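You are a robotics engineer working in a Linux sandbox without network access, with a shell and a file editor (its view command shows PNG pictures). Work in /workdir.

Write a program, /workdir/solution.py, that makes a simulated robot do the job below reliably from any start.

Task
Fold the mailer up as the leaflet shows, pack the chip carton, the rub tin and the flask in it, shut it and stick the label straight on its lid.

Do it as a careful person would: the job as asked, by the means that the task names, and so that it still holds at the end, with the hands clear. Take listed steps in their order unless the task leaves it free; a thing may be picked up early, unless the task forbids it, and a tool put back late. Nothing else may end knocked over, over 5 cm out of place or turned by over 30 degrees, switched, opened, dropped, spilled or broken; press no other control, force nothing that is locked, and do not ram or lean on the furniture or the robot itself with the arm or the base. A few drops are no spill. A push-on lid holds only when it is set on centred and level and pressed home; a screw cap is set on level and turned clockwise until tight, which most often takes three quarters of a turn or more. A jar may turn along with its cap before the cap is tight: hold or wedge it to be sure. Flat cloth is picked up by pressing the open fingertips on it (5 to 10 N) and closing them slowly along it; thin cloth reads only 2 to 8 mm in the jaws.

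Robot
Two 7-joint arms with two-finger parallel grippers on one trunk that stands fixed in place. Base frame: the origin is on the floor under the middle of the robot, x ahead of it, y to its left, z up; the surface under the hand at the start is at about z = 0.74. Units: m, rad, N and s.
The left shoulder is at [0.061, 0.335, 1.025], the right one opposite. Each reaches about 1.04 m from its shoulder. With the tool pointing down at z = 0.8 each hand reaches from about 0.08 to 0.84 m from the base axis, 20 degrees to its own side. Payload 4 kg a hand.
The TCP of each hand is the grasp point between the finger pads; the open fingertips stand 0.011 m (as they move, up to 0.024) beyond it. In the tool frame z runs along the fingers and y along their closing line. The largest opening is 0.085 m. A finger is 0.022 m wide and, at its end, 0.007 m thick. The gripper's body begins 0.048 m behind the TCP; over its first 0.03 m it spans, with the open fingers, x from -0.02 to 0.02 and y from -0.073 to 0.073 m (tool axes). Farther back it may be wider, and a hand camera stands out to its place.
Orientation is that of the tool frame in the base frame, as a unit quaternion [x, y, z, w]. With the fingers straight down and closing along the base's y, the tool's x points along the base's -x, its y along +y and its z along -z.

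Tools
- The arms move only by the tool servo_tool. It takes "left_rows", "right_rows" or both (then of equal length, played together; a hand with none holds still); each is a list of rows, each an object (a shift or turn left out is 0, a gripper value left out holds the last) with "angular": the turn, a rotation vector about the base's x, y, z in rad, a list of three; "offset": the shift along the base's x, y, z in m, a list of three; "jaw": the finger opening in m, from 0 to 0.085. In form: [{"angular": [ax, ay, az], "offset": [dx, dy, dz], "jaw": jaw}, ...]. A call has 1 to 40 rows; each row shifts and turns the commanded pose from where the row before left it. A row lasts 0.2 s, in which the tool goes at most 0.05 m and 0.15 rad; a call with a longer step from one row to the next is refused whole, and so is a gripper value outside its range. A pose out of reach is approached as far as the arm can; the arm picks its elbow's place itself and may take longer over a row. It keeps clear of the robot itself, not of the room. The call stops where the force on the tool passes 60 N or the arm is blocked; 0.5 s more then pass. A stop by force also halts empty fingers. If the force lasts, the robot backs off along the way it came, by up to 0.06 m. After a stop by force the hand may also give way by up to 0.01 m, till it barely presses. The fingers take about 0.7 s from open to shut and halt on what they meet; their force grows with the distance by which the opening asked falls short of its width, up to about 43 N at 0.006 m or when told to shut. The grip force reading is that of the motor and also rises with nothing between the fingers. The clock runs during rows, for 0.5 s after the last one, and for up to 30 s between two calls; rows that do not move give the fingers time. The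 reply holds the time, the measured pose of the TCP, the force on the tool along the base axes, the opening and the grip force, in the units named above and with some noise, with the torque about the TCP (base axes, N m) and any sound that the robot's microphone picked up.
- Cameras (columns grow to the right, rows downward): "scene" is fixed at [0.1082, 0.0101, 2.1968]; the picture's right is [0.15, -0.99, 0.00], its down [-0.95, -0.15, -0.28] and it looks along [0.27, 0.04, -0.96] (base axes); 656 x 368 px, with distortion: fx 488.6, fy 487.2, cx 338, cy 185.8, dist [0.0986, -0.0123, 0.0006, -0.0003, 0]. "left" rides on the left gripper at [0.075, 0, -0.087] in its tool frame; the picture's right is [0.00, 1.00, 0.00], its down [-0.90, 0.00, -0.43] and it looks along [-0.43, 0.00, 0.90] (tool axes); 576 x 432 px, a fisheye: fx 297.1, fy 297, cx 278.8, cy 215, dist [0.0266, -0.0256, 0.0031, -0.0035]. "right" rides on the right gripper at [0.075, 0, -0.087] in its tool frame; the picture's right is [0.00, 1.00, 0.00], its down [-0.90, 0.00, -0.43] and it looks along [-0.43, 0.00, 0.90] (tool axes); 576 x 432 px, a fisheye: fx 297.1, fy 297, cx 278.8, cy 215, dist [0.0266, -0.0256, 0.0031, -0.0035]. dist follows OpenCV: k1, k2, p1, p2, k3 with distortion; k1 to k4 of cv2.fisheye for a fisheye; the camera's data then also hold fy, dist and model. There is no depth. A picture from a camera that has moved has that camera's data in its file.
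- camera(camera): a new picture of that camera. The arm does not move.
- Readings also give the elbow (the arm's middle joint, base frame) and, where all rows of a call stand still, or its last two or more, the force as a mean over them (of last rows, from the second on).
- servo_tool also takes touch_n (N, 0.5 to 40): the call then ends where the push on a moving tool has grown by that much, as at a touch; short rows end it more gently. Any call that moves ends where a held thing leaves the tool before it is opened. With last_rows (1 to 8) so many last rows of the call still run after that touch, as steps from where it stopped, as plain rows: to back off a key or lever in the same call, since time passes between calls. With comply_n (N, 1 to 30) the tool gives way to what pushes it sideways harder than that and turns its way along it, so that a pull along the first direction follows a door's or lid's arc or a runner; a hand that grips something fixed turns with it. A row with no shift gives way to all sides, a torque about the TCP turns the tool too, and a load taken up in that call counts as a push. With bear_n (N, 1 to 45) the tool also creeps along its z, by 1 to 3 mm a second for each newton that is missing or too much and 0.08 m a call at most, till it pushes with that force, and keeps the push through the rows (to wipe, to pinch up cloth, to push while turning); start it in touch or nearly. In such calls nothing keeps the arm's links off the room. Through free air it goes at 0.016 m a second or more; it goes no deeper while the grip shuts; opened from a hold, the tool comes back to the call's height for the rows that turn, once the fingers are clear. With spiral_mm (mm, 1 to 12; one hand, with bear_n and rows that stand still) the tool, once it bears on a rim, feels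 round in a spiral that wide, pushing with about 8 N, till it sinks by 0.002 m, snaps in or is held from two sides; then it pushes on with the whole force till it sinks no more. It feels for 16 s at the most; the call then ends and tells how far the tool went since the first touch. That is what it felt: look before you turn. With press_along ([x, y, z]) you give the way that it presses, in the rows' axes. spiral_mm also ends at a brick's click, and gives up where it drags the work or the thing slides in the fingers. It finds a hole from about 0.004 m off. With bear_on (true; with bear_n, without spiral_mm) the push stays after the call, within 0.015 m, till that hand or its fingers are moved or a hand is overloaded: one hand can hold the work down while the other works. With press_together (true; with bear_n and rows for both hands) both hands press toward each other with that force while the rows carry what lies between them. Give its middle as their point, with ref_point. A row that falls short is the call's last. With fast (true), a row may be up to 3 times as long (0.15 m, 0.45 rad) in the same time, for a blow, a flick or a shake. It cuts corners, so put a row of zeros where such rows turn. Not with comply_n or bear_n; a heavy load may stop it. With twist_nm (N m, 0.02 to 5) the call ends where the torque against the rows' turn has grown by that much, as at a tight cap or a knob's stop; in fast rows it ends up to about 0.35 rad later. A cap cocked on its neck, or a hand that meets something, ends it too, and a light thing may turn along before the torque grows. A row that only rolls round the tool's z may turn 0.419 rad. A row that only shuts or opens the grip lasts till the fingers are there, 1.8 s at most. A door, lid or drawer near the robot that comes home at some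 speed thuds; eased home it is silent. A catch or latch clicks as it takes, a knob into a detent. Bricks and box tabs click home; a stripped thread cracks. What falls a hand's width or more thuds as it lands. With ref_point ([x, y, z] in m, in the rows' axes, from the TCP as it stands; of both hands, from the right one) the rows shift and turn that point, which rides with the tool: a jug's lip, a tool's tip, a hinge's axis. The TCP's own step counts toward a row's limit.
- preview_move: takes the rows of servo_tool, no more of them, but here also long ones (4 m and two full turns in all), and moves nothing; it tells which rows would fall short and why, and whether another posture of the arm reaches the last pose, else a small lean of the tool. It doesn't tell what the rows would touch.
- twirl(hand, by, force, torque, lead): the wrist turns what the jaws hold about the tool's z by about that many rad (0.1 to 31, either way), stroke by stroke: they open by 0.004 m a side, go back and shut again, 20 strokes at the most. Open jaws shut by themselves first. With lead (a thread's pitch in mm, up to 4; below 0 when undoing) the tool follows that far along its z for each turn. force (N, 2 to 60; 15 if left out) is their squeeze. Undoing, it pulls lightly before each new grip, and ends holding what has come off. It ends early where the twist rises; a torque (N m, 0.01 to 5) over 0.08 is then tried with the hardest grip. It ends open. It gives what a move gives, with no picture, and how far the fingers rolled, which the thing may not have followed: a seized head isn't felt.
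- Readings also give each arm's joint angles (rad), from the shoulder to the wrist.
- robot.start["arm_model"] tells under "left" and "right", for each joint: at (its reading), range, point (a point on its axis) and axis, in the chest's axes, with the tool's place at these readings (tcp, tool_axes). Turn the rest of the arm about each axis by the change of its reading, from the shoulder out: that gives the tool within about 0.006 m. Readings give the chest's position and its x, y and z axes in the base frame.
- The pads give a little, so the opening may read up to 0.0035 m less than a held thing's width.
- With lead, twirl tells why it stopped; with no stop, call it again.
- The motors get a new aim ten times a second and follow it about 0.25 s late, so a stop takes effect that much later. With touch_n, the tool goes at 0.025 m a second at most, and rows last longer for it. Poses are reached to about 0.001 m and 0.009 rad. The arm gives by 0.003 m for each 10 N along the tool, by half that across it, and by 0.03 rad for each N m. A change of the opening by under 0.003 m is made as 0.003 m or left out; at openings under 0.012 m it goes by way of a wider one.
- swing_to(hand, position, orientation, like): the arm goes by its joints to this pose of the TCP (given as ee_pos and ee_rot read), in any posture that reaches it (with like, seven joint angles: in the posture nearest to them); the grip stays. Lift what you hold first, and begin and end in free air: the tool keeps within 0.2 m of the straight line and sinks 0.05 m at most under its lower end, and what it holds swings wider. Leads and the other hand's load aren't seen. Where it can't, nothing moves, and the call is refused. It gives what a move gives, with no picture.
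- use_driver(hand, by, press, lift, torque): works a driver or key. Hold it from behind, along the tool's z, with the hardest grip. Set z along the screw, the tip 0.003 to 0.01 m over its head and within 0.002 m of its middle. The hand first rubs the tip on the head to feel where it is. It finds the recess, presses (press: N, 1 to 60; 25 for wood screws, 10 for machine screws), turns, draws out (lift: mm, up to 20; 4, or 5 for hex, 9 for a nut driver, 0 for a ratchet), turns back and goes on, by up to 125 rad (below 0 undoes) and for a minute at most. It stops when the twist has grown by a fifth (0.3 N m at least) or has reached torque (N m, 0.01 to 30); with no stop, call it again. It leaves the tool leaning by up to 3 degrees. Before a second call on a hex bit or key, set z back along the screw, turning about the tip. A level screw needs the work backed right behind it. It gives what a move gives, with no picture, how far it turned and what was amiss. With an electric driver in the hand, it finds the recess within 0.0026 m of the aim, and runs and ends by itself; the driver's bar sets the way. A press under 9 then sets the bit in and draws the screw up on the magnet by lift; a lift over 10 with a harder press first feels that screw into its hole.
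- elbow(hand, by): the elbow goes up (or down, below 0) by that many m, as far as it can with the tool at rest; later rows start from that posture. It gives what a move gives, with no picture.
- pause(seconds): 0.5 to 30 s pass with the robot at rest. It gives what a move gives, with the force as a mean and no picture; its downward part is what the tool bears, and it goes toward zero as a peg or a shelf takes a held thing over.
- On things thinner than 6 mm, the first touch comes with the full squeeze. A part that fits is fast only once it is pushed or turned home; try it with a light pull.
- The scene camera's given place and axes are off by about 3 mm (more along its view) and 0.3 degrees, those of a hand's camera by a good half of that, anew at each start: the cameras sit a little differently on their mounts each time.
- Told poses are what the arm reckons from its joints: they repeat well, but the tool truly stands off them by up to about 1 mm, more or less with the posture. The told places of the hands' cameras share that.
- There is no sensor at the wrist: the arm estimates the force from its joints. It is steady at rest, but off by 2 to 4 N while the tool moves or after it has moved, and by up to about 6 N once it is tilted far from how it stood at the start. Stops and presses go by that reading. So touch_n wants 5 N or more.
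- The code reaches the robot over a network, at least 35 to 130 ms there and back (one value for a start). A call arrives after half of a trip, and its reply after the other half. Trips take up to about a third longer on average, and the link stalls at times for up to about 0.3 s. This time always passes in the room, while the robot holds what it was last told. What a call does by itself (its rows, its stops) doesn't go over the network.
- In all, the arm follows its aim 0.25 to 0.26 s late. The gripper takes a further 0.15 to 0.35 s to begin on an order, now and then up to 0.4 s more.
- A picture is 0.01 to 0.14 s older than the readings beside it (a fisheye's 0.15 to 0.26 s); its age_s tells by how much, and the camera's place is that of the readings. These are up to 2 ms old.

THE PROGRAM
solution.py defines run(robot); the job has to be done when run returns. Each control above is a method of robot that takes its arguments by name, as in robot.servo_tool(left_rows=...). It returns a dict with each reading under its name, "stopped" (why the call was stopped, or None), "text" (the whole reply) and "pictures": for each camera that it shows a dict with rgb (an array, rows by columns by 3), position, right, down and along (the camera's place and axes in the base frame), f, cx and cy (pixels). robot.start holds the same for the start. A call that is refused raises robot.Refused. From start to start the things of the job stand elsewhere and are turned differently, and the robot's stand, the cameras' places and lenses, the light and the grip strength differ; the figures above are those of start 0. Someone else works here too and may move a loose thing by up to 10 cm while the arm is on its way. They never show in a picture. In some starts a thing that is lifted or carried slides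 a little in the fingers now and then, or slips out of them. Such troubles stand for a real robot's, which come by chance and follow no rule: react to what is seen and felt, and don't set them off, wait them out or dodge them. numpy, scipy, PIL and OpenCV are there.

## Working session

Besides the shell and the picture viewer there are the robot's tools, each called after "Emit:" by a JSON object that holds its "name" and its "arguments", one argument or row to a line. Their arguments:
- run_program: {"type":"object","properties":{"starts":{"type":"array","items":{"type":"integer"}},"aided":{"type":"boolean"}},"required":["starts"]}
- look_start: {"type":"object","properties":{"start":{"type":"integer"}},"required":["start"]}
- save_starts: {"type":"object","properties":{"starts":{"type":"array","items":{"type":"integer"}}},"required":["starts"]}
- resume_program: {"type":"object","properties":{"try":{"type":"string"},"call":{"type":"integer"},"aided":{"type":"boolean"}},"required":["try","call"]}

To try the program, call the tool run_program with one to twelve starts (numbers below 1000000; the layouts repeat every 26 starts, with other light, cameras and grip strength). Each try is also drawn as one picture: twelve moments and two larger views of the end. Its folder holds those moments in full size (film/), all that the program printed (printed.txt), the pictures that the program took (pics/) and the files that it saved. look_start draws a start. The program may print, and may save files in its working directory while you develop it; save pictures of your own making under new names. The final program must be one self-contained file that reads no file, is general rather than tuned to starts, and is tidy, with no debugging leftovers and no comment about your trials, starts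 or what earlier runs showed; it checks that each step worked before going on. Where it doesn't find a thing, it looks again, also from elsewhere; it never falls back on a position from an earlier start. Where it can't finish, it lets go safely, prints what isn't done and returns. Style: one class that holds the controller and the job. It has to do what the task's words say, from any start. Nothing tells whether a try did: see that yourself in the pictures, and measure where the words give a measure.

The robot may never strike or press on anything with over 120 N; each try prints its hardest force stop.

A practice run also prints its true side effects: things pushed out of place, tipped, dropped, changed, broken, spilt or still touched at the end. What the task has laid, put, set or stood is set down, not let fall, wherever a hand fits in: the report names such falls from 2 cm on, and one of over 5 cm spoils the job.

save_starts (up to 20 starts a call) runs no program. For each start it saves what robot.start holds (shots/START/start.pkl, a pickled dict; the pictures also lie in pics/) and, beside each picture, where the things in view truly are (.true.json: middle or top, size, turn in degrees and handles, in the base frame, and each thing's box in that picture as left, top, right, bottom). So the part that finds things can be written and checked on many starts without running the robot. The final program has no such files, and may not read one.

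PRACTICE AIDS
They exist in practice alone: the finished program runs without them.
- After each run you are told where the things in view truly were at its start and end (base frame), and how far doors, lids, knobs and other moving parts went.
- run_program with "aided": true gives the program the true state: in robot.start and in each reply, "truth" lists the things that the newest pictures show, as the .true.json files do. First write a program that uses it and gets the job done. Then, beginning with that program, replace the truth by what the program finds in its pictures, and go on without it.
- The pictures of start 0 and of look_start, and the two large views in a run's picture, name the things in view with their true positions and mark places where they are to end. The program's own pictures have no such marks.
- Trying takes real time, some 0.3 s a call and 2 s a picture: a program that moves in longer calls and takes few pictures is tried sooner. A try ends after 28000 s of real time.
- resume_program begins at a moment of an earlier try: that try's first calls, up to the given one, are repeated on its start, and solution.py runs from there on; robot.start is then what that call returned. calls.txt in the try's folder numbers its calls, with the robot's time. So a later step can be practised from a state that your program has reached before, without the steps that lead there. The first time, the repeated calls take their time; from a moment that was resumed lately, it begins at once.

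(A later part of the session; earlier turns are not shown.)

View /workdir/pics/all0.png

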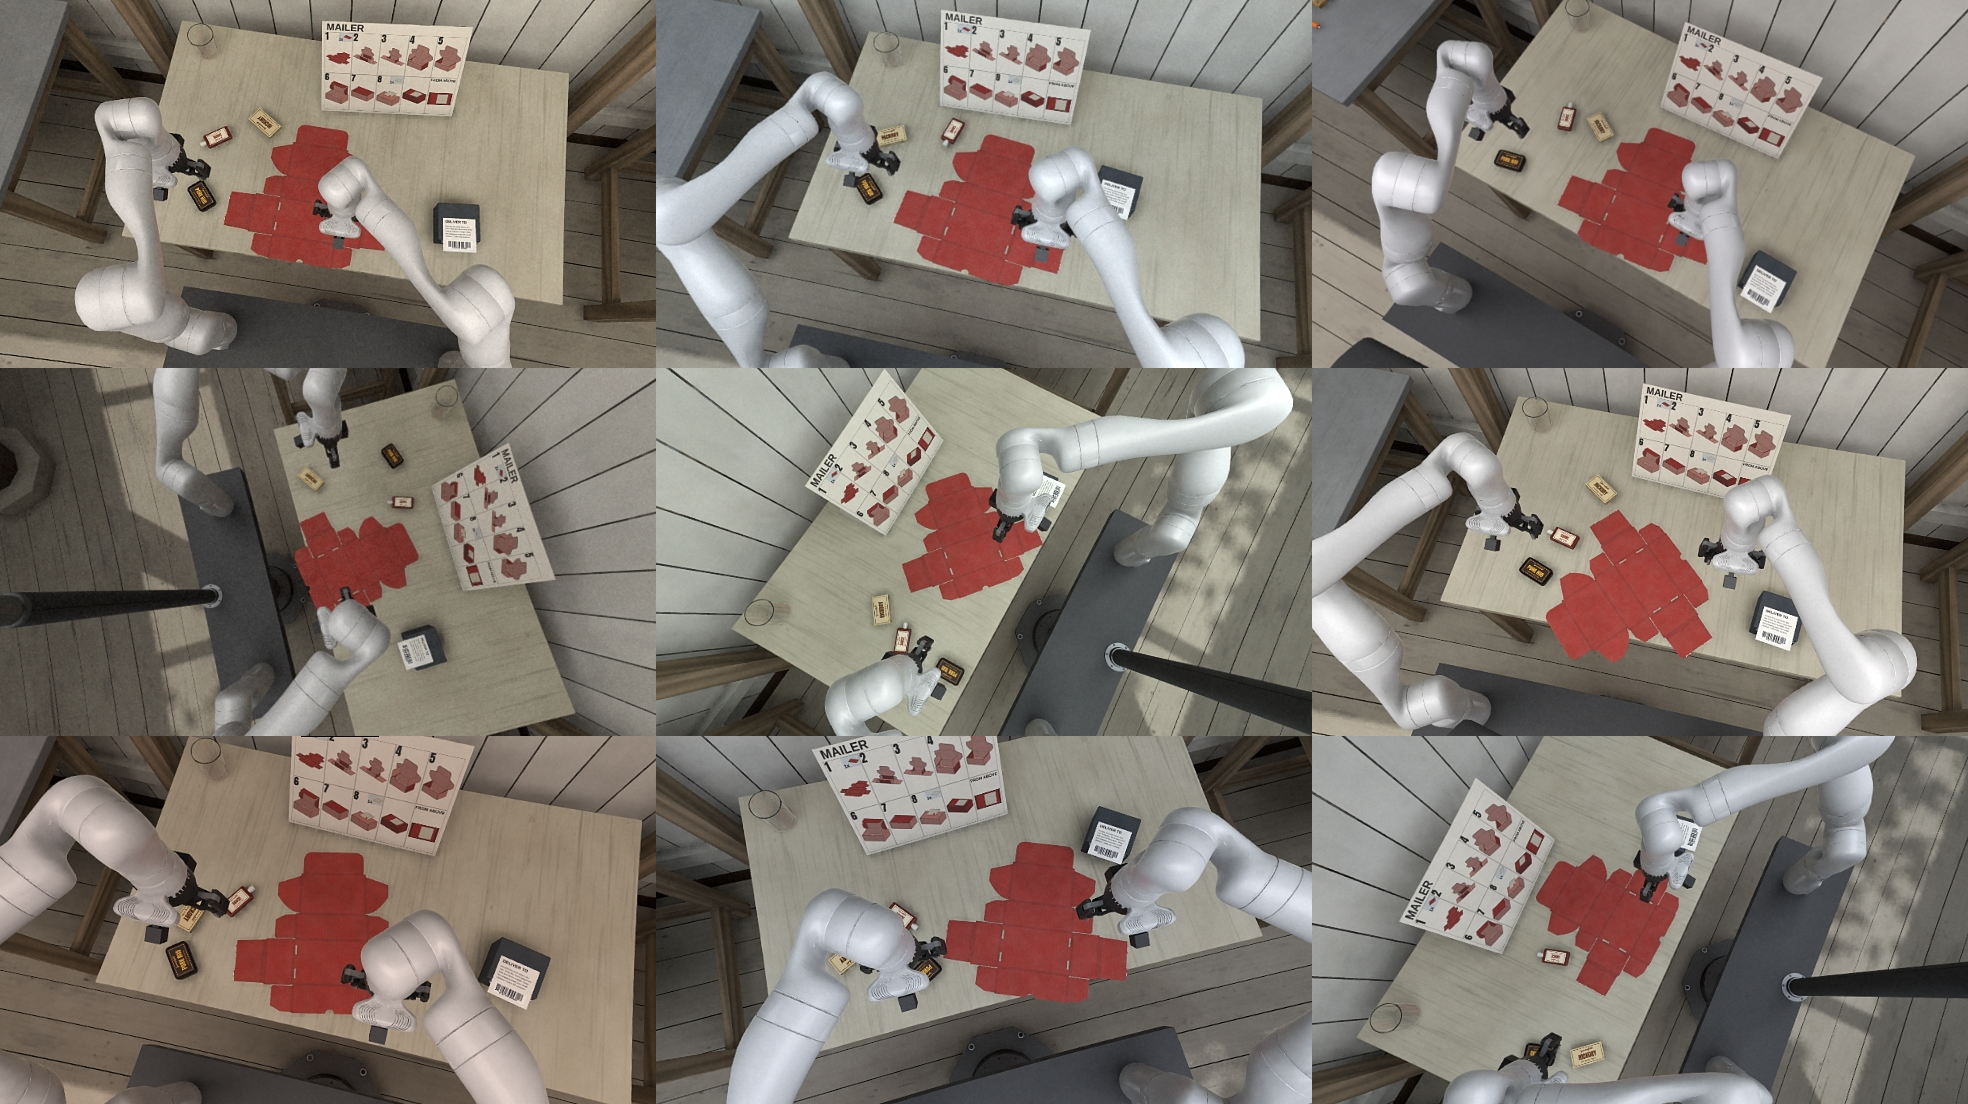

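View /workdir/pics/all1.png

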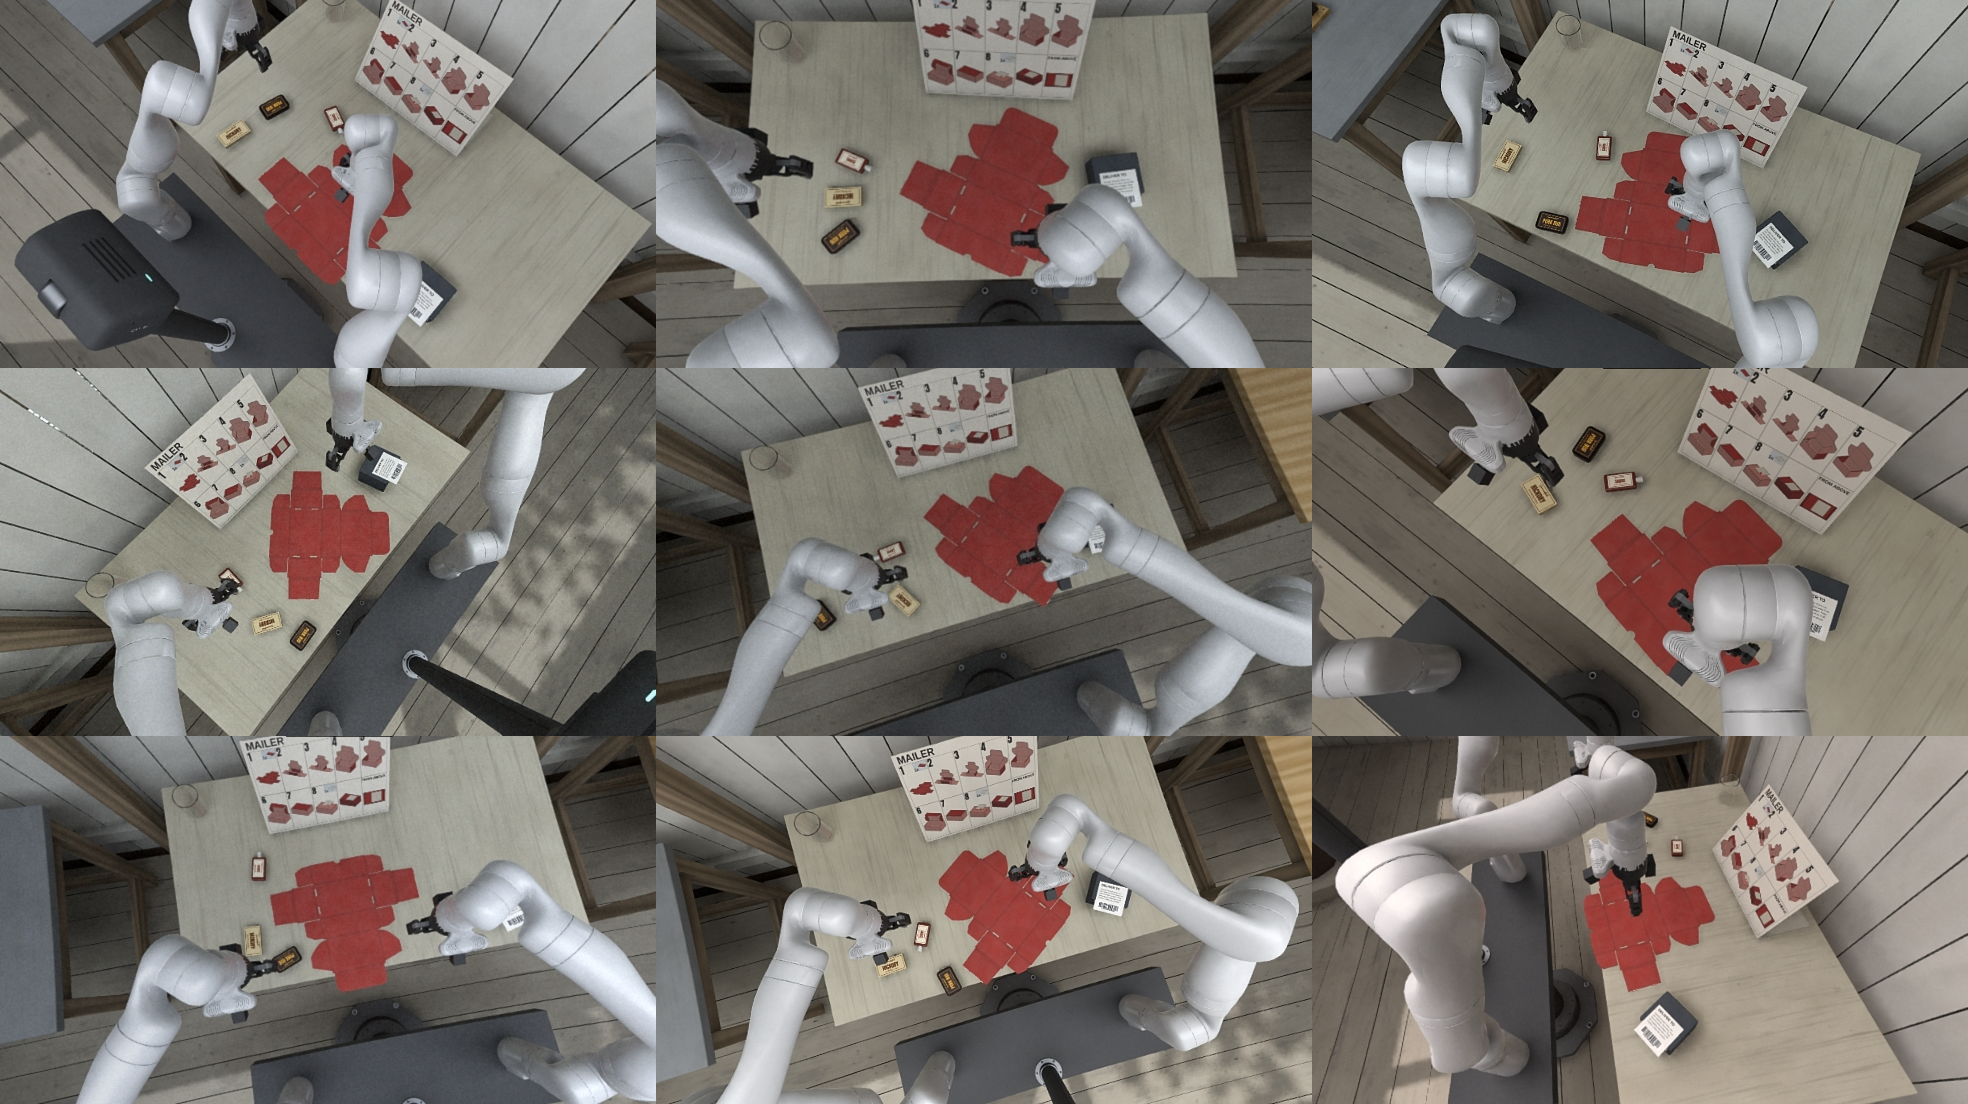

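View /workdir/pics/all2.png

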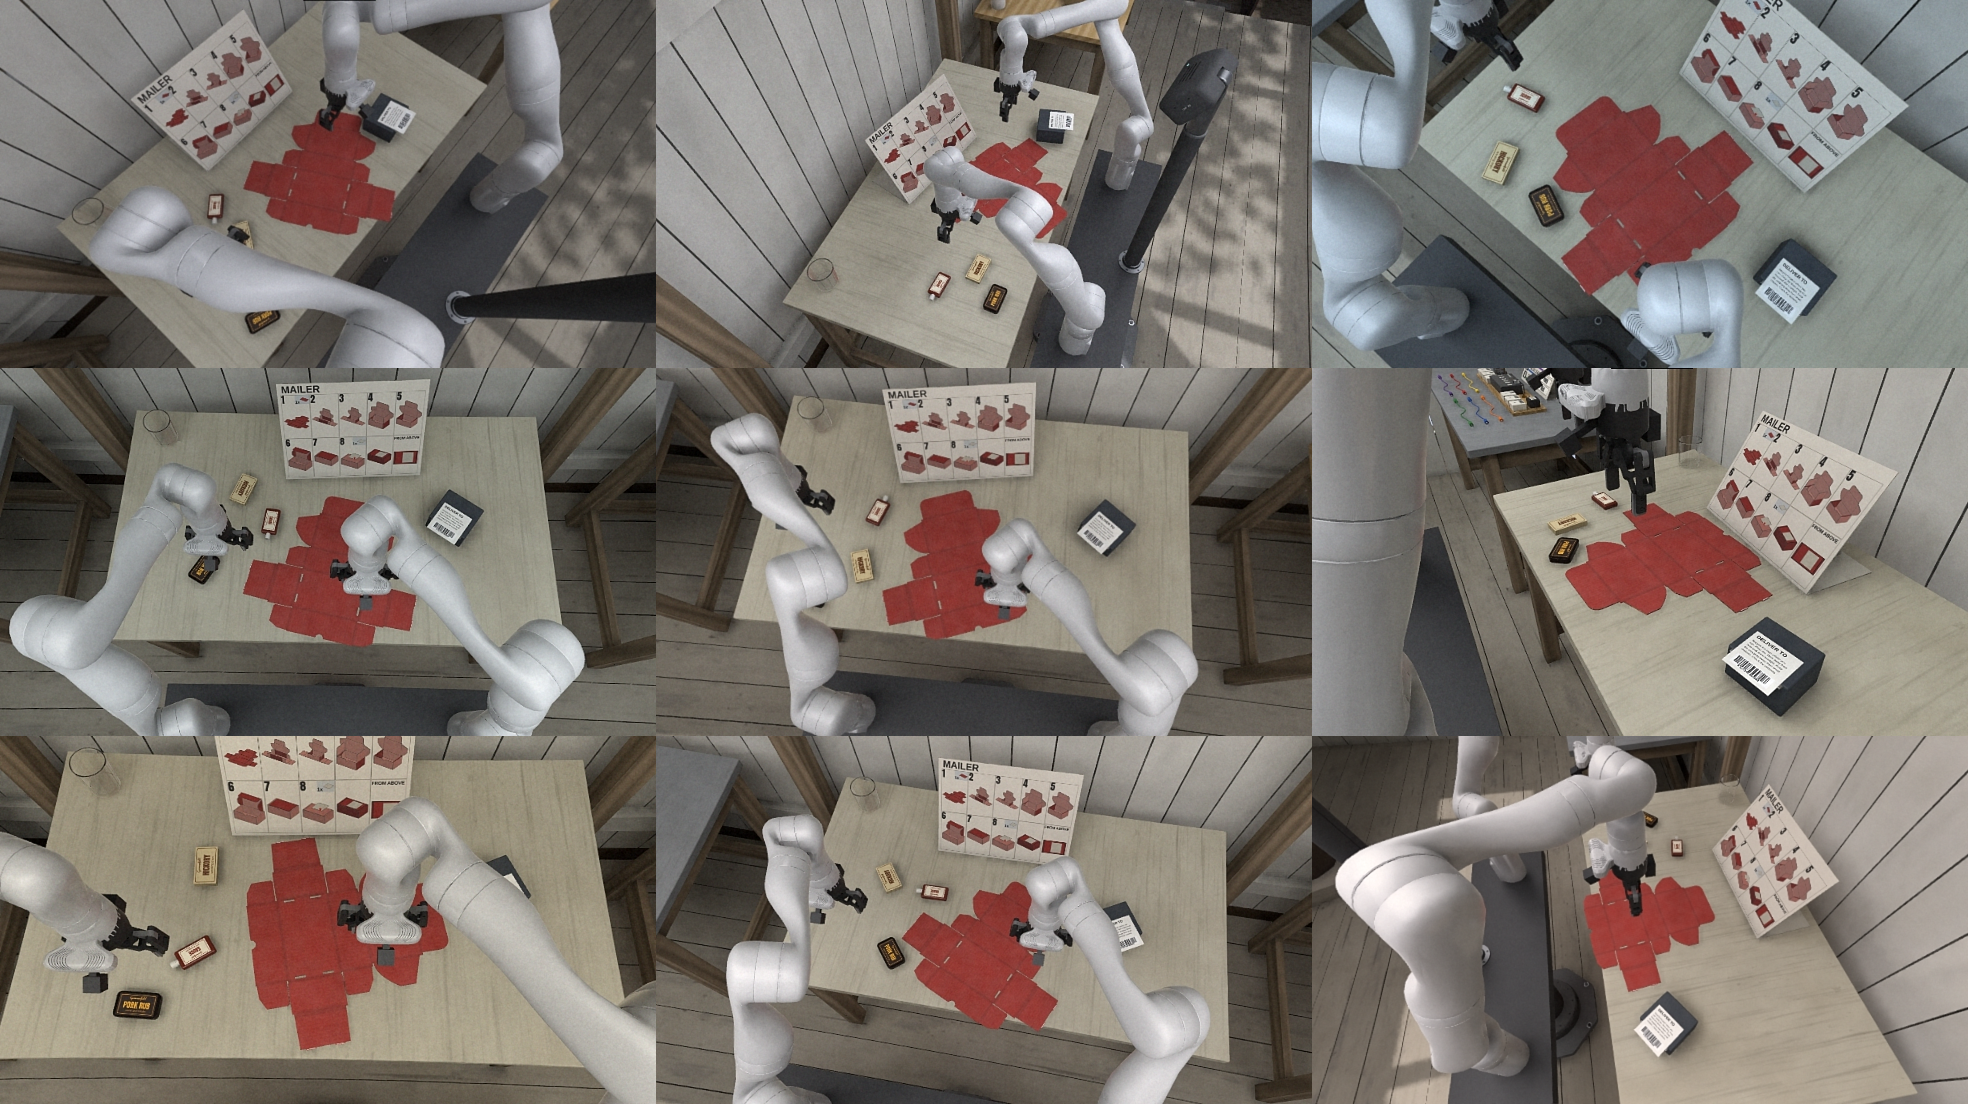

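```bash
cd /workdir; cat > geo.py <<'E'
import json,numpy as np,collections
R=collections.defaultdict(list)
for s in range(26):
    T={}
    for c in ['scene','left','right']:
        for t in json.load(open(f'shots/{s}/pics/000_{c}.true.json'))['things']: T[t['name']]=t
    m=T['mailer']; c=np.array(m['centre'])
    # fit yaw from pivots
    a=np.radians(m['yaw']); M=np.array([[np.cos(a),np.sin(a),0],[-np.sin(a),np.cos(a),0],[0,0,1]])
    for n,t in T.items():
        if 'moves' in t:
            h=M@(np.array(t['handles'][0])-c) if 'handles' in t else np.full(3,np.nan)
            R[n].append(np.r_[M@(np.array(t['centre'])-c),M@(np.array(t['pivot'])-c),M@np.array(t['axis']),h,t['shut_open'],t['now']])
np.set_printoptions(precision=4,suppress=True,linewidth=200)
for n in sorted(R):
    r=np.array(R[n]);m=r.mean(0)
    print(f'{n:28s}',len(r),'c',m[:2],'piv',m[3:5],'ax',m[6:8].round(1),'h',m[9:11],m[12:], 'sd',r[:,3:5].std(0))
E
python3 geo.py; python3 -c "
import pickle,numpy as np
for s in range(26):
    d=pickle.load(open(f'/workdir/shots/{s}/start.pkl','rb'))
    print(s,d['left_ee_pos'],d['right_ee_pos'],d['chest position'],d['left_joint angles'],d['right_joint angles'],d['pictures']['scene']['position'],d['pictures']['scene']['f'],d['pictures']['scene']['rgb'].shape,d['pictures']['left']['f'],d['pictures']['left']['rgb'].shape)
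"
```

```text
mailer back wall             18 c [0.0001 0.0947] piv [-0.     0.059] ax [ 1. -0.] h [nan nan] [90.  0.  0.] sd [0.0006 0.0002]
mailer front wall            18 c [ 0.     -0.0941] piv [-0.    -0.059] ax [-1.  0.] h [nan nan] [90.  0.  0.] sd [0.0005 0.0004]
mailer left back ear         11 c [-0.1217  0.0927] piv [-0.0953  0.095 ] ax [-0.  1.] h [-0.1422  0.0888] [90.  0.  0.] sd [0.0006 0.0006]
mailer left front ear        11 c [-0.1214 -0.0932] piv [-0.0949 -0.0953] ax [0. 1.] h [-0.1417 -0.0892] [90.  0.  0.] sd [0.0004 0.0007]
mailer left inner wall       17 c [-0.2112 -0.    ] piv [-0.1763  0.0001] ax [-0.  1.] h [-0.2386 -0.0001] [90.  0.  0.] sd [0.0004 0.0012]
mailer left lid wing         10 c [-0.1135  0.1877] piv [-0.087   0.1858] ax [0. 1.] h [-0.1411  0.1989] [90.  0.  0.] sd [0.0011 0.0004]
mailer left outer wall       13 c [-0.134  -0.0003] piv [-0.0983 -0.0001] ax [-0.  1.] h [nan nan] [90.  0.  0.] sd [0.0003 0.0008]
mailer left wall top         15 c [-0.1729 -0.0002] piv [-0.1694 -0.    ] ax [-0.  1.] h [nan nan] [90.  0.  0.] sd [0.0004 0.0011]
mailer lid                   11 c [0.0001 0.1875] piv [-0.      0.1301] ax [ 1. -0.] h [nan nan] [90.  0.  0.] sd [0.0009 0.0003]
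mailer right back ear        22 c [0.1215 0.093 ] piv [0.095  0.0952] ax [-0. -1.] h [0.142 0.089] [90.  0.  0.] sd [0.0006 0.0006]
mailer right front ear       19 c [ 0.1213 -0.0932] piv [ 0.0946 -0.0952] ax [ 0. -1.] h [ 0.1418 -0.0892] [90.  0.  0.] sd [0.0005 0.0006]
mailer right inner wall      22 c [0.2111 0.0001] piv [0.176 0.   ] ax [ 0. -1.] h [0.2383 0.0001] [90.  0.  0.] sd [0.0003 0.001 ]
mailer right lid wing        15 c [0.114  0.1872] piv [0.0874 0.1856] ax [-0. -1.] h [0.1414 0.1986] [90.  0.  0.] sd [0.0011 0.0006]
mailer right outer wall      21 c [ 0.134  -0.0001] piv [0.0983 0.0001] ax [ 0. -1.] h [nan nan] [90.  0.  0.] sd [0.0005 0.0006]
mailer right wall top        21 c [0.1728 0.    ] piv [0.1692 0.0001] ax [ 0. -1.] h [nan nan] [90.  0.  0.] sd [0.0004 0.001 ]
mailer tuck flap             6 c [0.0003 0.2766] piv [0.0003 0.2446] ax [ 1. -0.] h [0.0003 0.3005] [90.  0.  0.] sd [0.0008 0.0004]
0 [0.4071, 0.4225, 1.083] [0.375, 0.0325, 1.0055] [-0.0, -0.0001, 1.0249] [0.141, 0.113, 0.463, 1.628, -0.052, 1.412, -2.813] [0.845, 0.44, -0.01, 1.424, 0.003, 1.278, 2.285] [0.1082 0.0101 2.1968] 488.6 (368, 656, 3) 297.1 (432, 576, 3)
1 [0.5382, 0.3193, 1.0016] [0.445, -0.1176, 1.0674] [0.0, 0.0, 1.025] [-0.524, 0.607, -0.944, 1.419, 0.494, 1.361, 2.704] [0.143, 0.36, -0.529, 1.4, 0.182, 1.429, 2.473] [ 0.1078 -0.0766  2.0951] 488.6 (368, 656, 3) 297.1 (432, 576, 3)
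2 [0.5008, 0.3775, 1.0058] [0.5129, -0.1802, 1.0199] [-0.0001, 0.0001, 1.0246] [0.496, 0.445, 0.906, 1.576, -0.36, 1.297, -2.679] [-0.162, 0.545, -0.81, 1.382, 0.393, 1.377, 2.492] [ 0.1725 -0.236   2.2023] 488.6 (368, 656, 3) 297.1 (432, 576, 3)
3 [0.4988, 0.3183, 0.9876] [0.4249, -0.176, 1.0664] [0.0001, -0.0003, 1.0248] [-0.719, 0.726, -1.337, 1.58, 0.714, 1.408, 2.461] [-0.206, 0.3, -0.812, 1.536, 0.22, 1.398, 2.52] [ 0.411  -0.1011  1.8811] 297.0 (368, 656, 3) 297.1 (432, 576, 3)
4 [0.4627, 0.2854, 1.0175] [0.4378, -0.1407, 1.0491] [-0.0001, -0.0, 1.0247] [-0.705, 0.571, -1.302, 1.623, 0.559, 1.382, 2.475] [-0.009, 0.351, -0.668, 1.501, 0.22, 1.365, 2.466] [0.3446 0.1058 1.8485] 318.5 (368, 656, 3) 297.1 (432, 576, 3)
5 [0.4722, 0.2691, 1.0368] [0.4851, -0.2456, 1.0547] [-0.0001, -0.0, 1.0249] [-0.541, 0.45, -1.033, 1.543, 0.393, 1.372, 2.615] [-0.496, 0.52, -1.133, 1.445, 0.469, 1.468, 2.51] [ 0.0523 -0.1544  2.1203] 488.6 (368, 656, 3) 297.1 (432, 576, 3)
6 [0.4429, 0.315, 1.0794] [0.372, -0.0524, 1.0656] [-0.0002, 0.0, 1.0248] [-0.85, 0.454, -1.347, 1.531, 0.443, 1.508, 2.639] [0.565, 0.272, -0.215, 1.484, 0.059, 1.393, 2.358] [2.5920e-01 4.0000e-04 1.8386e+00] 428.0 (368, 656, 3) 297.1 (432, 576, 3)
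7 [0.4475, 0.1057, 1.0586] [0.4532, -0.2999, 1.0266] [-0.0001, -0.0001, 1.0247] [0.243, 0.367, -0.412, 1.4, 0.145, 1.407, 2.487] [-0.798, 0.686, -1.534, 1.632, 0.688, 1.499, 2.358] [ 0.3231 -0.0236  1.8148] 396.0 (368, 656, 3) 297.1 (432, 576, 3)
8 [0.4883, 0.4445, 1.0622] [0.4559, -0.059, 0.9886] [-0.0001, 0.0001, 1.0248] [0.147, 0.346, 0.597, 1.433, -0.194, 1.422, -2.69] [0.36, 0.483, -0.377, 1.45, 0.183, 1.241, 2.384] [0.3464 0.2126 1.8807] 353.2 (368, 656, 3) 297.1 (432, 576, 3)
9 [0.4998, 0.4017, 1.0541] [0.4578, -0.0412, 0.9889] [0.0, 0.0001, 1.0249] [0.564, 0.497, 1.182, 1.457, -0.459, 1.489, -2.531] [0.428, 0.503, -0.319, 1.407, 0.159, 1.257, 2.382] [ 0.1069 -0.286   2.1529] 488.6 (368, 656, 3) 297.1 (432, 576, 3)
10 [0.5131, 0.4663, 1.0504] [0.3733, -0.044, 1.0658] [0.0, 0.0001, 1.0248] [0.274, 0.499, 0.948, 1.363, -0.401, 1.478, -2.492] [0.63, 0.283, -0.147, 1.464, 0.04, 1.398, 2.365] [0.3476 0.0607 1.8142] 390.5 (368, 656, 3) 297.1 (432, 576, 3)
11 [0.4959, 0.4554, 1.0515] [0.4547, -0.0678, 1.0712] [-0.0003, -0.0, 1.0248] [0.133, 0.382, 0.623, 1.424, -0.222, 1.407, -2.649] [0.403, 0.412, -0.29, 1.272, 0.115, 1.473, 2.461] [ 0.0852 -0.1237  2.1714] 488.6 (368, 656, 3) 297.1 (432, 576, 3)
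12 [0.5, 0.2135, 0.9793] [0.5001, -0.3233, 1.0185] [0.0001, -0.0, 1.0246] [-0.141, 0.476, -0.604, 1.552, 0.283, 1.203, 2.628] [-0.668, 0.576, -1.136, 1.51, 0.529, 1.393, 2.644] [0.2288 0.0502 1.7913] 295.9 (368, 656, 3) 297.1 (432, 576, 3)
13 [0.5269, 0.1335, 0.9796] [0.469, -0.2751, 1.0351] [-0.0001, -0.0001, 1.0246] [0.052, 0.592, -0.593, 1.363, 0.332, 1.285, 2.482] [-0.686, 0.649, -1.431, 1.557, 0.644, 1.496, 2.375] [ 0.3503 -0.1067  1.9019] 360.7 (368, 656, 3) 297.1 (432, 576, 3)
14 [0.498, 0.3385, 1.0527] [0.452, -0.0858, 1.0748] [-0.0, 0.0002, 1.0249] [-0.744, 0.602, -1.272, 1.433, 0.572, 1.517, 2.637] [0.293, 0.394, -0.407, 1.306, 0.154, 1.473, 2.452] [ 0.3499 -0.0471  1.7835] 432.4 (368, 656, 3) 297.1 (432, 576, 3)
15 [0.4211, 0.3438, 1.0844] [0.4485, -0.1007, 1.0582] [0.0, 0.0001, 1.025] [2.065, -0.693, 1.306, 1.632, 0.67, 1.691, 2.402] [0.262, 0.374, -0.4, 1.388, 0.143, 1.408, 2.48] [0.3717 0.1431 1.8712] 343.1 (368, 656, 3) 297.1 (432, 576, 3)
16 [0.5008, 0.318, 1.0044] [0.5338, -0.1011, 1.0108] [-0.0001, 0.0001, 1.0248] [-0.654, 0.593, -1.129, 1.538, 0.543, 1.358, 2.616] [0.131, 0.616, -0.597, 1.215, 0.337, 1.405, 2.447] [0.3451 0.0676 1.8639] 321.7 (368, 656, 3) 297.1 (432, 576, 3)
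17 [0.4487, 0.3073, 1.0317] [0.4481, -0.1047, 1.0807] [0.0001, 0.0001, 1.0247] [-0.831, 0.656, -1.527, 1.635, 0.66, 1.494, 2.395] [0.234, 0.365, -0.438, 1.333, 0.152, 1.477, 2.478] [ 0.3962 -0.5433  1.7065] 318.8 (368, 656, 3) 297.1 (432, 576, 3)
18 [0.4419, 0.3149, 1.0702] [0.5201, -0.1579, 0.9842] [0.0, -0.0, 1.0249] [0.869, 0.255, 1.079, 1.611, -0.229, 1.412, -2.908] [-0.094, 0.6, -0.775, 1.408, 0.422, 1.302, 2.438] [0.1942 0.2427 1.7878] 335.6 (368, 656, 3) 297.1 (432, 576, 3)
19 [0.4988, 0.2158, 0.9841] [0.4796, -0.2559, 1.0496] [-0.0001, -0.0001, 1.0248] [-0.152, 0.468, -0.609, 1.55, 0.279, 1.211, 2.637] [-0.588, 0.606, -1.328, 1.477, 0.586, 1.513, 2.412] [0.1059 0.9038 2.2652] 488.6 (368, 656, 3) 297.1 (432, 576, 3)
20 [0.5229, 0.542, 0.9773] [0.3757, -0.0227, 1.0259] [0.0001, 0.0, 1.0248] [-0.016, 0.586, 0.71, 1.395, -0.384, 1.297, -2.391] [0.726, 0.337, -0.061, 1.513, 0.021, 1.292, 2.351] [0.3416 0.0072 1.823 ] 473.4 (368, 656, 3) 297.1 (432, 576, 3)
21 [0.4657, 0.2802, 1.015] [0.373, -0.051, 1.0747] [0.0, 0.0001, 1.0246] [-0.367, 0.342, -0.661, 1.627, 0.218, 1.248, 2.803] [0.614, 0.267, -0.15, 1.457, 0.04, 1.419, 2.377] [ 0.0697 -0.0059  2.1199] 488.6 (368, 656, 3) 297.1 (432, 576, 3)
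22 [0.5175, 0.4623, 1.0406] [0.3741, -0.0343, 1.0146] [0.0001, 0.0001, 1.025] [0.267, 0.504, 0.916, 1.377, -0.396, 1.45, -2.506] [0.651, 0.33, -0.14, 1.566, 0.047, 1.25, 2.342] [ 0.0857 -0.0315  2.1468] 488.6 (368, 656, 3) 297.1 (432, 576, 3)
23 [0.5301, 0.3355, 1.0145] [0.4319, -0.1584, 1.0657] [0.0001, -0.0001, 1.0247] [0.646, 0.574, 1.114, 1.468, -0.515, 1.415, -2.658] [-0.106, 0.325, -0.745, 1.496, 0.22, 1.407, 2.492] [ 0.1786 -0.7006  1.3885] 429.1 (368, 656, 3) 297.1 (432, 576, 3)
24 [0.4924, 0.34, 0.9777] [0.5368, -0.0864, 0.9913] [-0.0001, 0.0001, 1.0247] [-0.62, 0.511, -0.904, 1.625, 0.422, 1.215, 2.768] [0.178, 0.644, -0.56, 1.222, 0.335, 1.365, 2.426] [ 0.2598 -0.0199  1.7947] 488.5 (368, 656, 3) 297.1 (432, 576, 3)
25 [0.5312, 0.3337, 1.0059] [0.5166, -0.1688, 1.0145] [0.0001, -0.0003, 1.0247] [0.503, 0.49, 0.813, 1.48, -0.361, 1.325, -2.803] [-0.101, 0.55, -0.747, 1.368, 0.37, 1.365, 2.496] [ 0.0665 -0.1447  2.1169] 488.6 (368, 656, 3) 297.1 (432, 576, 3)
```

```bash
mkdir -p /workdir/dev; cd /workdir; cat > dev/base0.py <<'E'
import numpy as np, pickle, cv2
from scipy.spatial.transform import Rotation as Rot
def down(yaw=0.0, pitch=0.0):
    """tool down; yaw about z; pitch>0 points fingers forward"""
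    return Rot.from_euler('z',yaw,degrees=True).as_matrix()@Rot.from_euler('y',-pitch,degrees=True).as_matrix()@np.diag([-1.,1,-1])
class B:
    def __init__(s,robot):
        s.r=robot; s.last=robot.start; s.n=0
    def pose(s,h):
        return np.array(s.last[h+'_ee_pos']),Rot.from_quat(s.last[h+'_ee_rot']).as_matrix()
    def go(s,h,p=None,R=None,jaw=None,step=0.04,**kw):
        p0,R0=s.pose(h)
        d=np.zeros(3) if p is None else np.array(p)-p0
        w=np.zeros(3) if R is None else Rot.from_matrix(R@R0.T).as_rotvec()
        n=max(1,int(np.ceil(max(np.linalg.norm(d)/step,np.linalg.norm(w)/0.14))))
        rows=[dict(offset=(d/n).tolist(),angular=(w/n).tolist()) for _ in range(n)]
        if jaw is not None:
            for r in rows: r['jaw']=jaw
        s.last=s.r.servo_tool(**{h+'_rows':rows},**kw)
        print(h,'go',p,'->',s.last[h+'_ee_pos'],s.last['stopped'],s.last[h+'_contact_force'],list(s.last['pictures']))
        return s.last
    def pic(s,c):
        r=s.r.camera(camera=c); s.n+=1
        pickle.dump(r,open(f'pic{s.n}.pkl','wb'))
        return r
E
cat dev/base0.py > solution.py; cat >> solution.py <<'E'
def run(robot):
    b=B(robot)
    print([m for m in dir(robot) if not m.startswith('_')])
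    b.go('left',[0.35,0.55,1.05])
    print(b.last['text'])
    b.go('right',[0.35,-0.4,1.05])
    r=b.pic('scene'); print(r['text'])
    b.go('right',[0.5,0.13,0.98],down(0,-20)); b.pic('right')
    b.go('right',[0.42,0.02,0.82],down(0,-20)); b.pic('right')
    b.go('right',[0.36,0.14,0.82],down(0,-20)); b.pic('right')
    b.go('right',[0.62,0.14,0.85],down(0,-20)); b.pic('right')
    b.go('right',[0.62,0.05,0.98],down(0,25)); b.pic('right')
    b.go('right',[0.70,0.10,0.93],down(0,25)); b.pic('right')
    b.go('right',[0.70,0.0,0.93],down(0,25)); b.pic('right')
    b.go('right',[0.70,-0.1,0.93],down(0,25)); b.pic('right')
    b.go('right',[0.42,-0.3,0.9],down(0,-10)); b.pic('right')
    b.go('right',[0.42,-0.2,0.86],down(-90,20)); b.pic('right')
E
```

```text
(no output)
```

Emit:
{"name": "run_program", "arguments": {
  "starts": [0],
  "aided": true
}}

```text
start 0: the program ran to its end; ended at 22 s after 23 calls; force stops 0; side effects: none; picture: runs/003_start0/film.png
truly, at the start (base frame, m): mailer middle [0.407, 0.144, 0.741], turned -90.0 degrees; chip carton middle [0.7, 0.331, 0.748], turned 56.0 degrees; mailer inside top [0.411, 0.144, 0.743], turned -90.0 degrees; rub tin middle [0.433, 0.473, 0.748], turned -138.0 degrees; flask middle [0.624, 0.475, 0.748], turned 126.0 degrees; label middle [0.418, -0.3, 0.815], turned -84.0 degrees; mailer right outer wall middle [0.406, 0.01, 0.741], turned to -0.0 degrees (shut 90.0, open 0.0); mailer right front ear middle [0.313, 0.024, 0.741], turned to -0.0 degrees (shut 90.0, open 0.0); mailer right wall top middle [0.406, -0.028, 0.741], turned to 0.0 degrees (shut 90.0, open 0.0); mailer right inner wall middle [0.406, -0.067, 0.741], turned to 0.0 degrees (shut 90.0, open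 0.0); mailer right back ear middle [0.5, 0.022, 0.741], turned to 0.0 degrees (shut 90.0, open 0.0); mailer front wall middle [0.313, 0.145, 0.741], turned to 0.0 degrees (shut 90.0, open 0.0); mailer back wall middle [0.502, 0.144, 0.741], turned to -0.0 degrees (shut 90.0, open 0.0); mailer right lid wing middle [0.594, 0.029, 0.741], turned to 0.0 degrees (shut 90.0, open 0.0); mailer left inner wall middle [0.409, 0.356, 0.741], turned to 0.0 degrees (shut 90.0, open 0.0); mailer left wall top middle [0.409, 0.317, 0.741], turned to 0.0 degrees (shut 90.0, open 0.0)
truly, at the end (base frame, m): mailer middle [0.407, 0.144, 0.741], turned -90.0 degrees; chip carton middle [0.7, 0.331, 0.748], turned 56.0 degrees; mailer inside top [0.411, 0.144, 0.743], turned -90.0 degrees; rub tin middle [0.433, 0.473, 0.748], turned -138.0 degrees; flask middle [0.624, 0.475, 0.748], turned 126.0 degrees; label middle [0.418, -0.3, 0.815], turned -84.0 degrees; label feeder middle [0.453, -0.296, 0.777], turned -84.0 degrees; mailer right inner wall middle [0.406, -0.067, 0.741], turned to 0.0 degrees (shut 90.0, open 0.0); mailer right wall top middle [0.406, -0.028, 0.741], turned to 0.0 degrees (shut 90.0, open 0.0); mailer right outer wall middle [0.406, 0.01, 0.741], turned to -0.0 degrees (shut 90.0, open 0.0); mailer right back ear middle [0.5, 0.022, 0.741], turned to 0.0 degrees (shut 90.0, open 0.0); mailer right front ear middle [0.313, 0.024, 0.741], turned to -0.0 degrees (shut 90.0, open 0.0); mailer right lid wing middle [0.594, 0.029, 0.741], turned to 0.0 degrees (shut 90.0, open 0.0); mailer left inner wall middle [0.409, 0.356, 0.741], turned to 0.0 degrees (shut 90.0, open 0.0); mailer back wall middle [0.502, 0.144, 0.741], turned to -0.0 degrees (shut 90.0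, open 0.0); mailer front wall middle [0.313, 0.145, 0.741], turned to 0.0 degrees (shut 90.0, open 0.0)
truly, parts that move: mailer right outer wall turns from 90 (shut) to 0 (open) degrees: -0 at the start, -0 to -0 on the way, -0 at the end; mailer right front ear turns from 90 (shut) to 0 (open) degrees: -0 at the start, -0 to -0 on the way, -0 at the end; mailer right wall top turns from 90 (shut) to 0 (open) degrees: 0 at the start, 0 to 0 on the way, 0 at the end; mailer right inner wall turns from 90 (shut) to 0 (open) degrees: 0 at the start, 0 to 0 on the way, 0 at the end; mailer right back ear turns from 90 (shut) to 0 (open) degrees: 0 at the start, 0 to 0 on the way, 0 at the end; mailer front wall turns from 90 (shut) to 0 (open) degrees: 0 at the start, 0 to 0 on the way, 0 at the end; mailer back wall turns from 90 (shut) to 0 (open) degrees: -0 at the start, -0 to -0 on the way, -0 at the end; mailer right lid wing turns from 90 (shut) to 0 (open) degrees: 0 at the start, 0 to 0 on the way, 0 at the end
['Refused', 'start']
left go [0.35, 0.55, 1.05] -> [0.3493, 0.5507, 1.0505] None [-0.2, -1.1, 1.1] []
time: 1.5
left_ee_pos: [0.3493, 0.5507, 1.0505]
left_ee_rot: [0.0, 1.0, -0.001, 0.001]
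left_contact_force: [-0.2, -1.1, 1.1]
left_torque: [0.16, -0.03, 0.11]
left_opening: 0.0851
left_gripper_force: 0.1
left_joint angles: [-0.133, 0.15, 0.616, 1.705, -0.093, 1.314, -2.375]
left_elbow: [0.125, 0.3449, 1.44]
right_ee_pos: [0.375, 0.0326, 1.0057]
right_ee_rot: [0.001, 1.0, 0.001, 0.0]
right_contact_force: [-0.6, 0.3, 1.2]
right_torque: [-0.06, -0.08, 0.06]
right_opening: 0.0851
right_gripper_force: 0.0
right_joint angles: [0.845, 0.44, -0.01, 1.424, 0.003, 1.278, 2.285]
right_elbow: [0.1833, -0.2001, 1.4058]
left joints allow a turn about the tool's z of: [5.585, -0.698]
chest position: [-0.0, -0.0001, 1.0249]
chest axes: [[1.0, 0.0001, 0.0], [-0.0001, 1.0, 0.0], [0.0, 0.0, 1.0]]
right go [0.35, -0.4, 1.05] -> [0.3501, -0.4003, 1.0493] None [-2.4, 0.2, 0.0] []
taken
right go [0.5, 0.13, 0.98] -> [0.448, -0.0546, 1.0039] None [-1.0, -1.1, -0.7] []
right go [0.42, 0.02, 0.82] -> [0.4478, -0.0511, 0.9953] None [-1.9, -0.2, -0.5] []
right go [0.36, 0.14, 0.82] -> [0.4482, -0.0493, 0.9939] None [-1.9, -0.9, 0.0] []
right go [0.62, 0.14, 0.85] -> [0.4501, -0.0492, 0.9927] None [-1.6, -1.6, 0.3] []
right go [0.62, 0.05, 0.98] -> [0.4531, -0.0486, 0.9928] None [-1.6, -0.2, -0.9] []
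right go [0.7, 0.1, 0.93] -> [0.4565, -0.047, 0.9929] None [-0.9, -1.2, 0.2] []
right go [0.7, 0.0, 0.93] -> [0.4638, -0.0469, 0.9915] None [-2.4, -0.4, -0.4] []
right go [0.7, -0.1, 0.93] -> [0.6992, -0.1004, 0.9303] None [-0.6, -1.7, -0.5] []
right go [0.42, -0.3, 0.9] -> [0.4206, -0.2999, 0.8999] None [-1.6, -0.4, -0.6] []
right go [0.42, -0.2, 0.86] -> [0.4202, -0.2006, 0.8596] None [-2.0, -0.9, 0.8] []
```

```bash
cd /workdir; ls -R runs/003_start0; cat runs/003_start0/calls.txt | cut -c1-400
```

```text
runs/003_start0:
calls.txt
film
film.png
pic1.pkl
pic10.pkl
pic11.pkl
pic2.pkl
pic3.pkl
pic4.pkl
pic5.pkl
pic6.pkl
pic7.pkl
pic8.pkl
pic9.pkl
pics
printed.txt
solution.py

runs/003_start0/film:
00_0s.png
01_6s.png
02_6s.png
03_6s.png
04_6s.png
05_11s.png
06_11s.png
07_16s.png
08_16s.png
09_22s.png
10_22s.png
11_22s.png

runs/003_start0/pics:
000_left.json
000_left.png
000_right.json
000_right.png
000_scene.json
000_scene.png
004_scene.json
004_scene.png
006_right.json
006_right.png
008_right.json
008_right.png
011_right.json
011_right.png
013_right.json
013_right.png
015_right.json
015_right.png
017_right.json
017_right.png
019_right.json
019_right.png
022_right.json
022_right.png
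024_right.json
024_right.png
027_right.json
027_right.png
1 1.5 s servo_tool
2 5.6 s servo_tool
3 5.6 s camera
4 9.4 s servo_tool
5 9.5 s camera
6 10.3 s servo_tool
7 10.3 s camera
8 11.1 s servo_tool
9 11.1 s camera
10 11.9 s servo_tool
11 11.9 s camera
12 12.7 s servo_tool
13 12.7 s camera
14 13.5 s servo_tool
15 13.5 s camera
16 14.3 s servo_tool
17 14.3 s camera
18 16.3 s servo_tool
19 16.3 s camera
20 18.8 s servo_tool
21 18.9 s camera
22 21.8 s servo_tool
23 21.9 s camera
```

View /workdir/runs/003_start0/film.png

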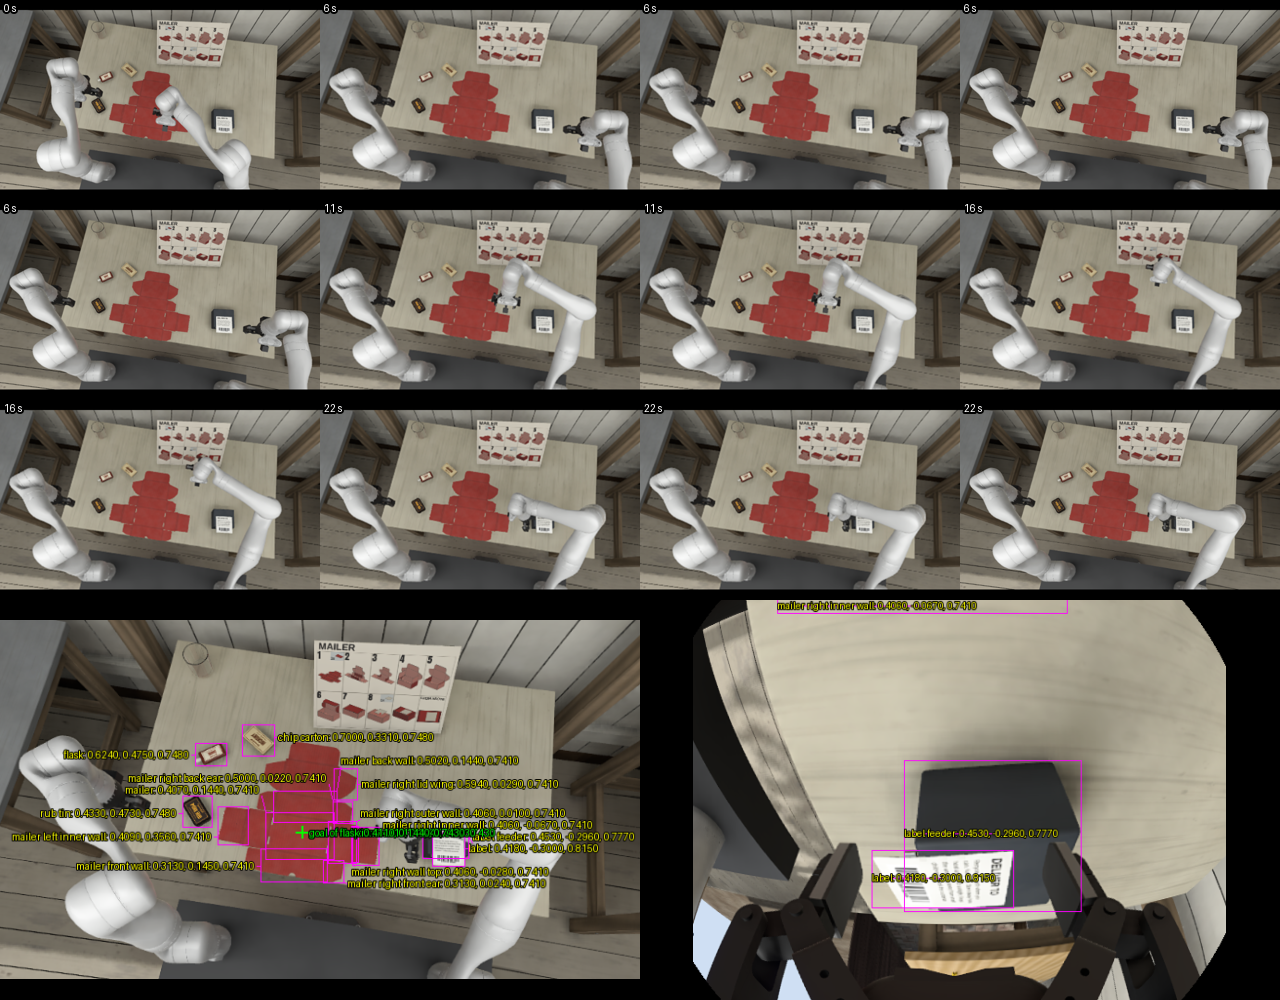

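```bash
cd /workdir; python3 - <<'E'
s=open('dev/base0.py').read()
s=s.replace("        return s.last\n    def pic","        if p is not None and np.linalg.norm(np.array(s.last[h+'_ee_pos'])-p)>0.004: print(s.last['text'])\n        return s.last\n    def pic")
open('dev/base0.py','w').write(s)
E
cat dev/base0.py > solution.py; cat >> solution.py <<'E'
def run(robot):
    b=B(robot)
    b.go('left',[0.35,0.55,1.05])
    b.go('right',[0.35,-0.4,1.05])
    b.go('right',[0.5,0.13,0.98],down(0,-20)); b.pic('right')
    r=robot.preview_move(right_rows=[dict(offset=[0,0.2,-0.1])]); print(r)
    r=robot.preview_move(right_rows=[dict(offset=[0.1,0.0,-0.1])]); print(r)
    b.go('right',[0.42,0.02,0.84],down(0,0)); b.pic('right')
    b.go('right',[0.36,0.14,0.84],down(0,0)); b.pic('right')
    b.go('right',[0.62,0.14,0.85],down(0,0)); b.pic('right')
    b.go('right',[0.62,0.05,0.98],down(0,25)); b.pic('right')
    b.go('right',[0.78,0.10,0.93],down(0,35)); b.pic('right')
    b.go('right',[0.78,0.0,0.93],down(0,35)); b.pic('right')
    b.go('right',[0.78,-0.1,0.93],down(0,35)); b.pic('right')
E
```

```text
(no output)
```

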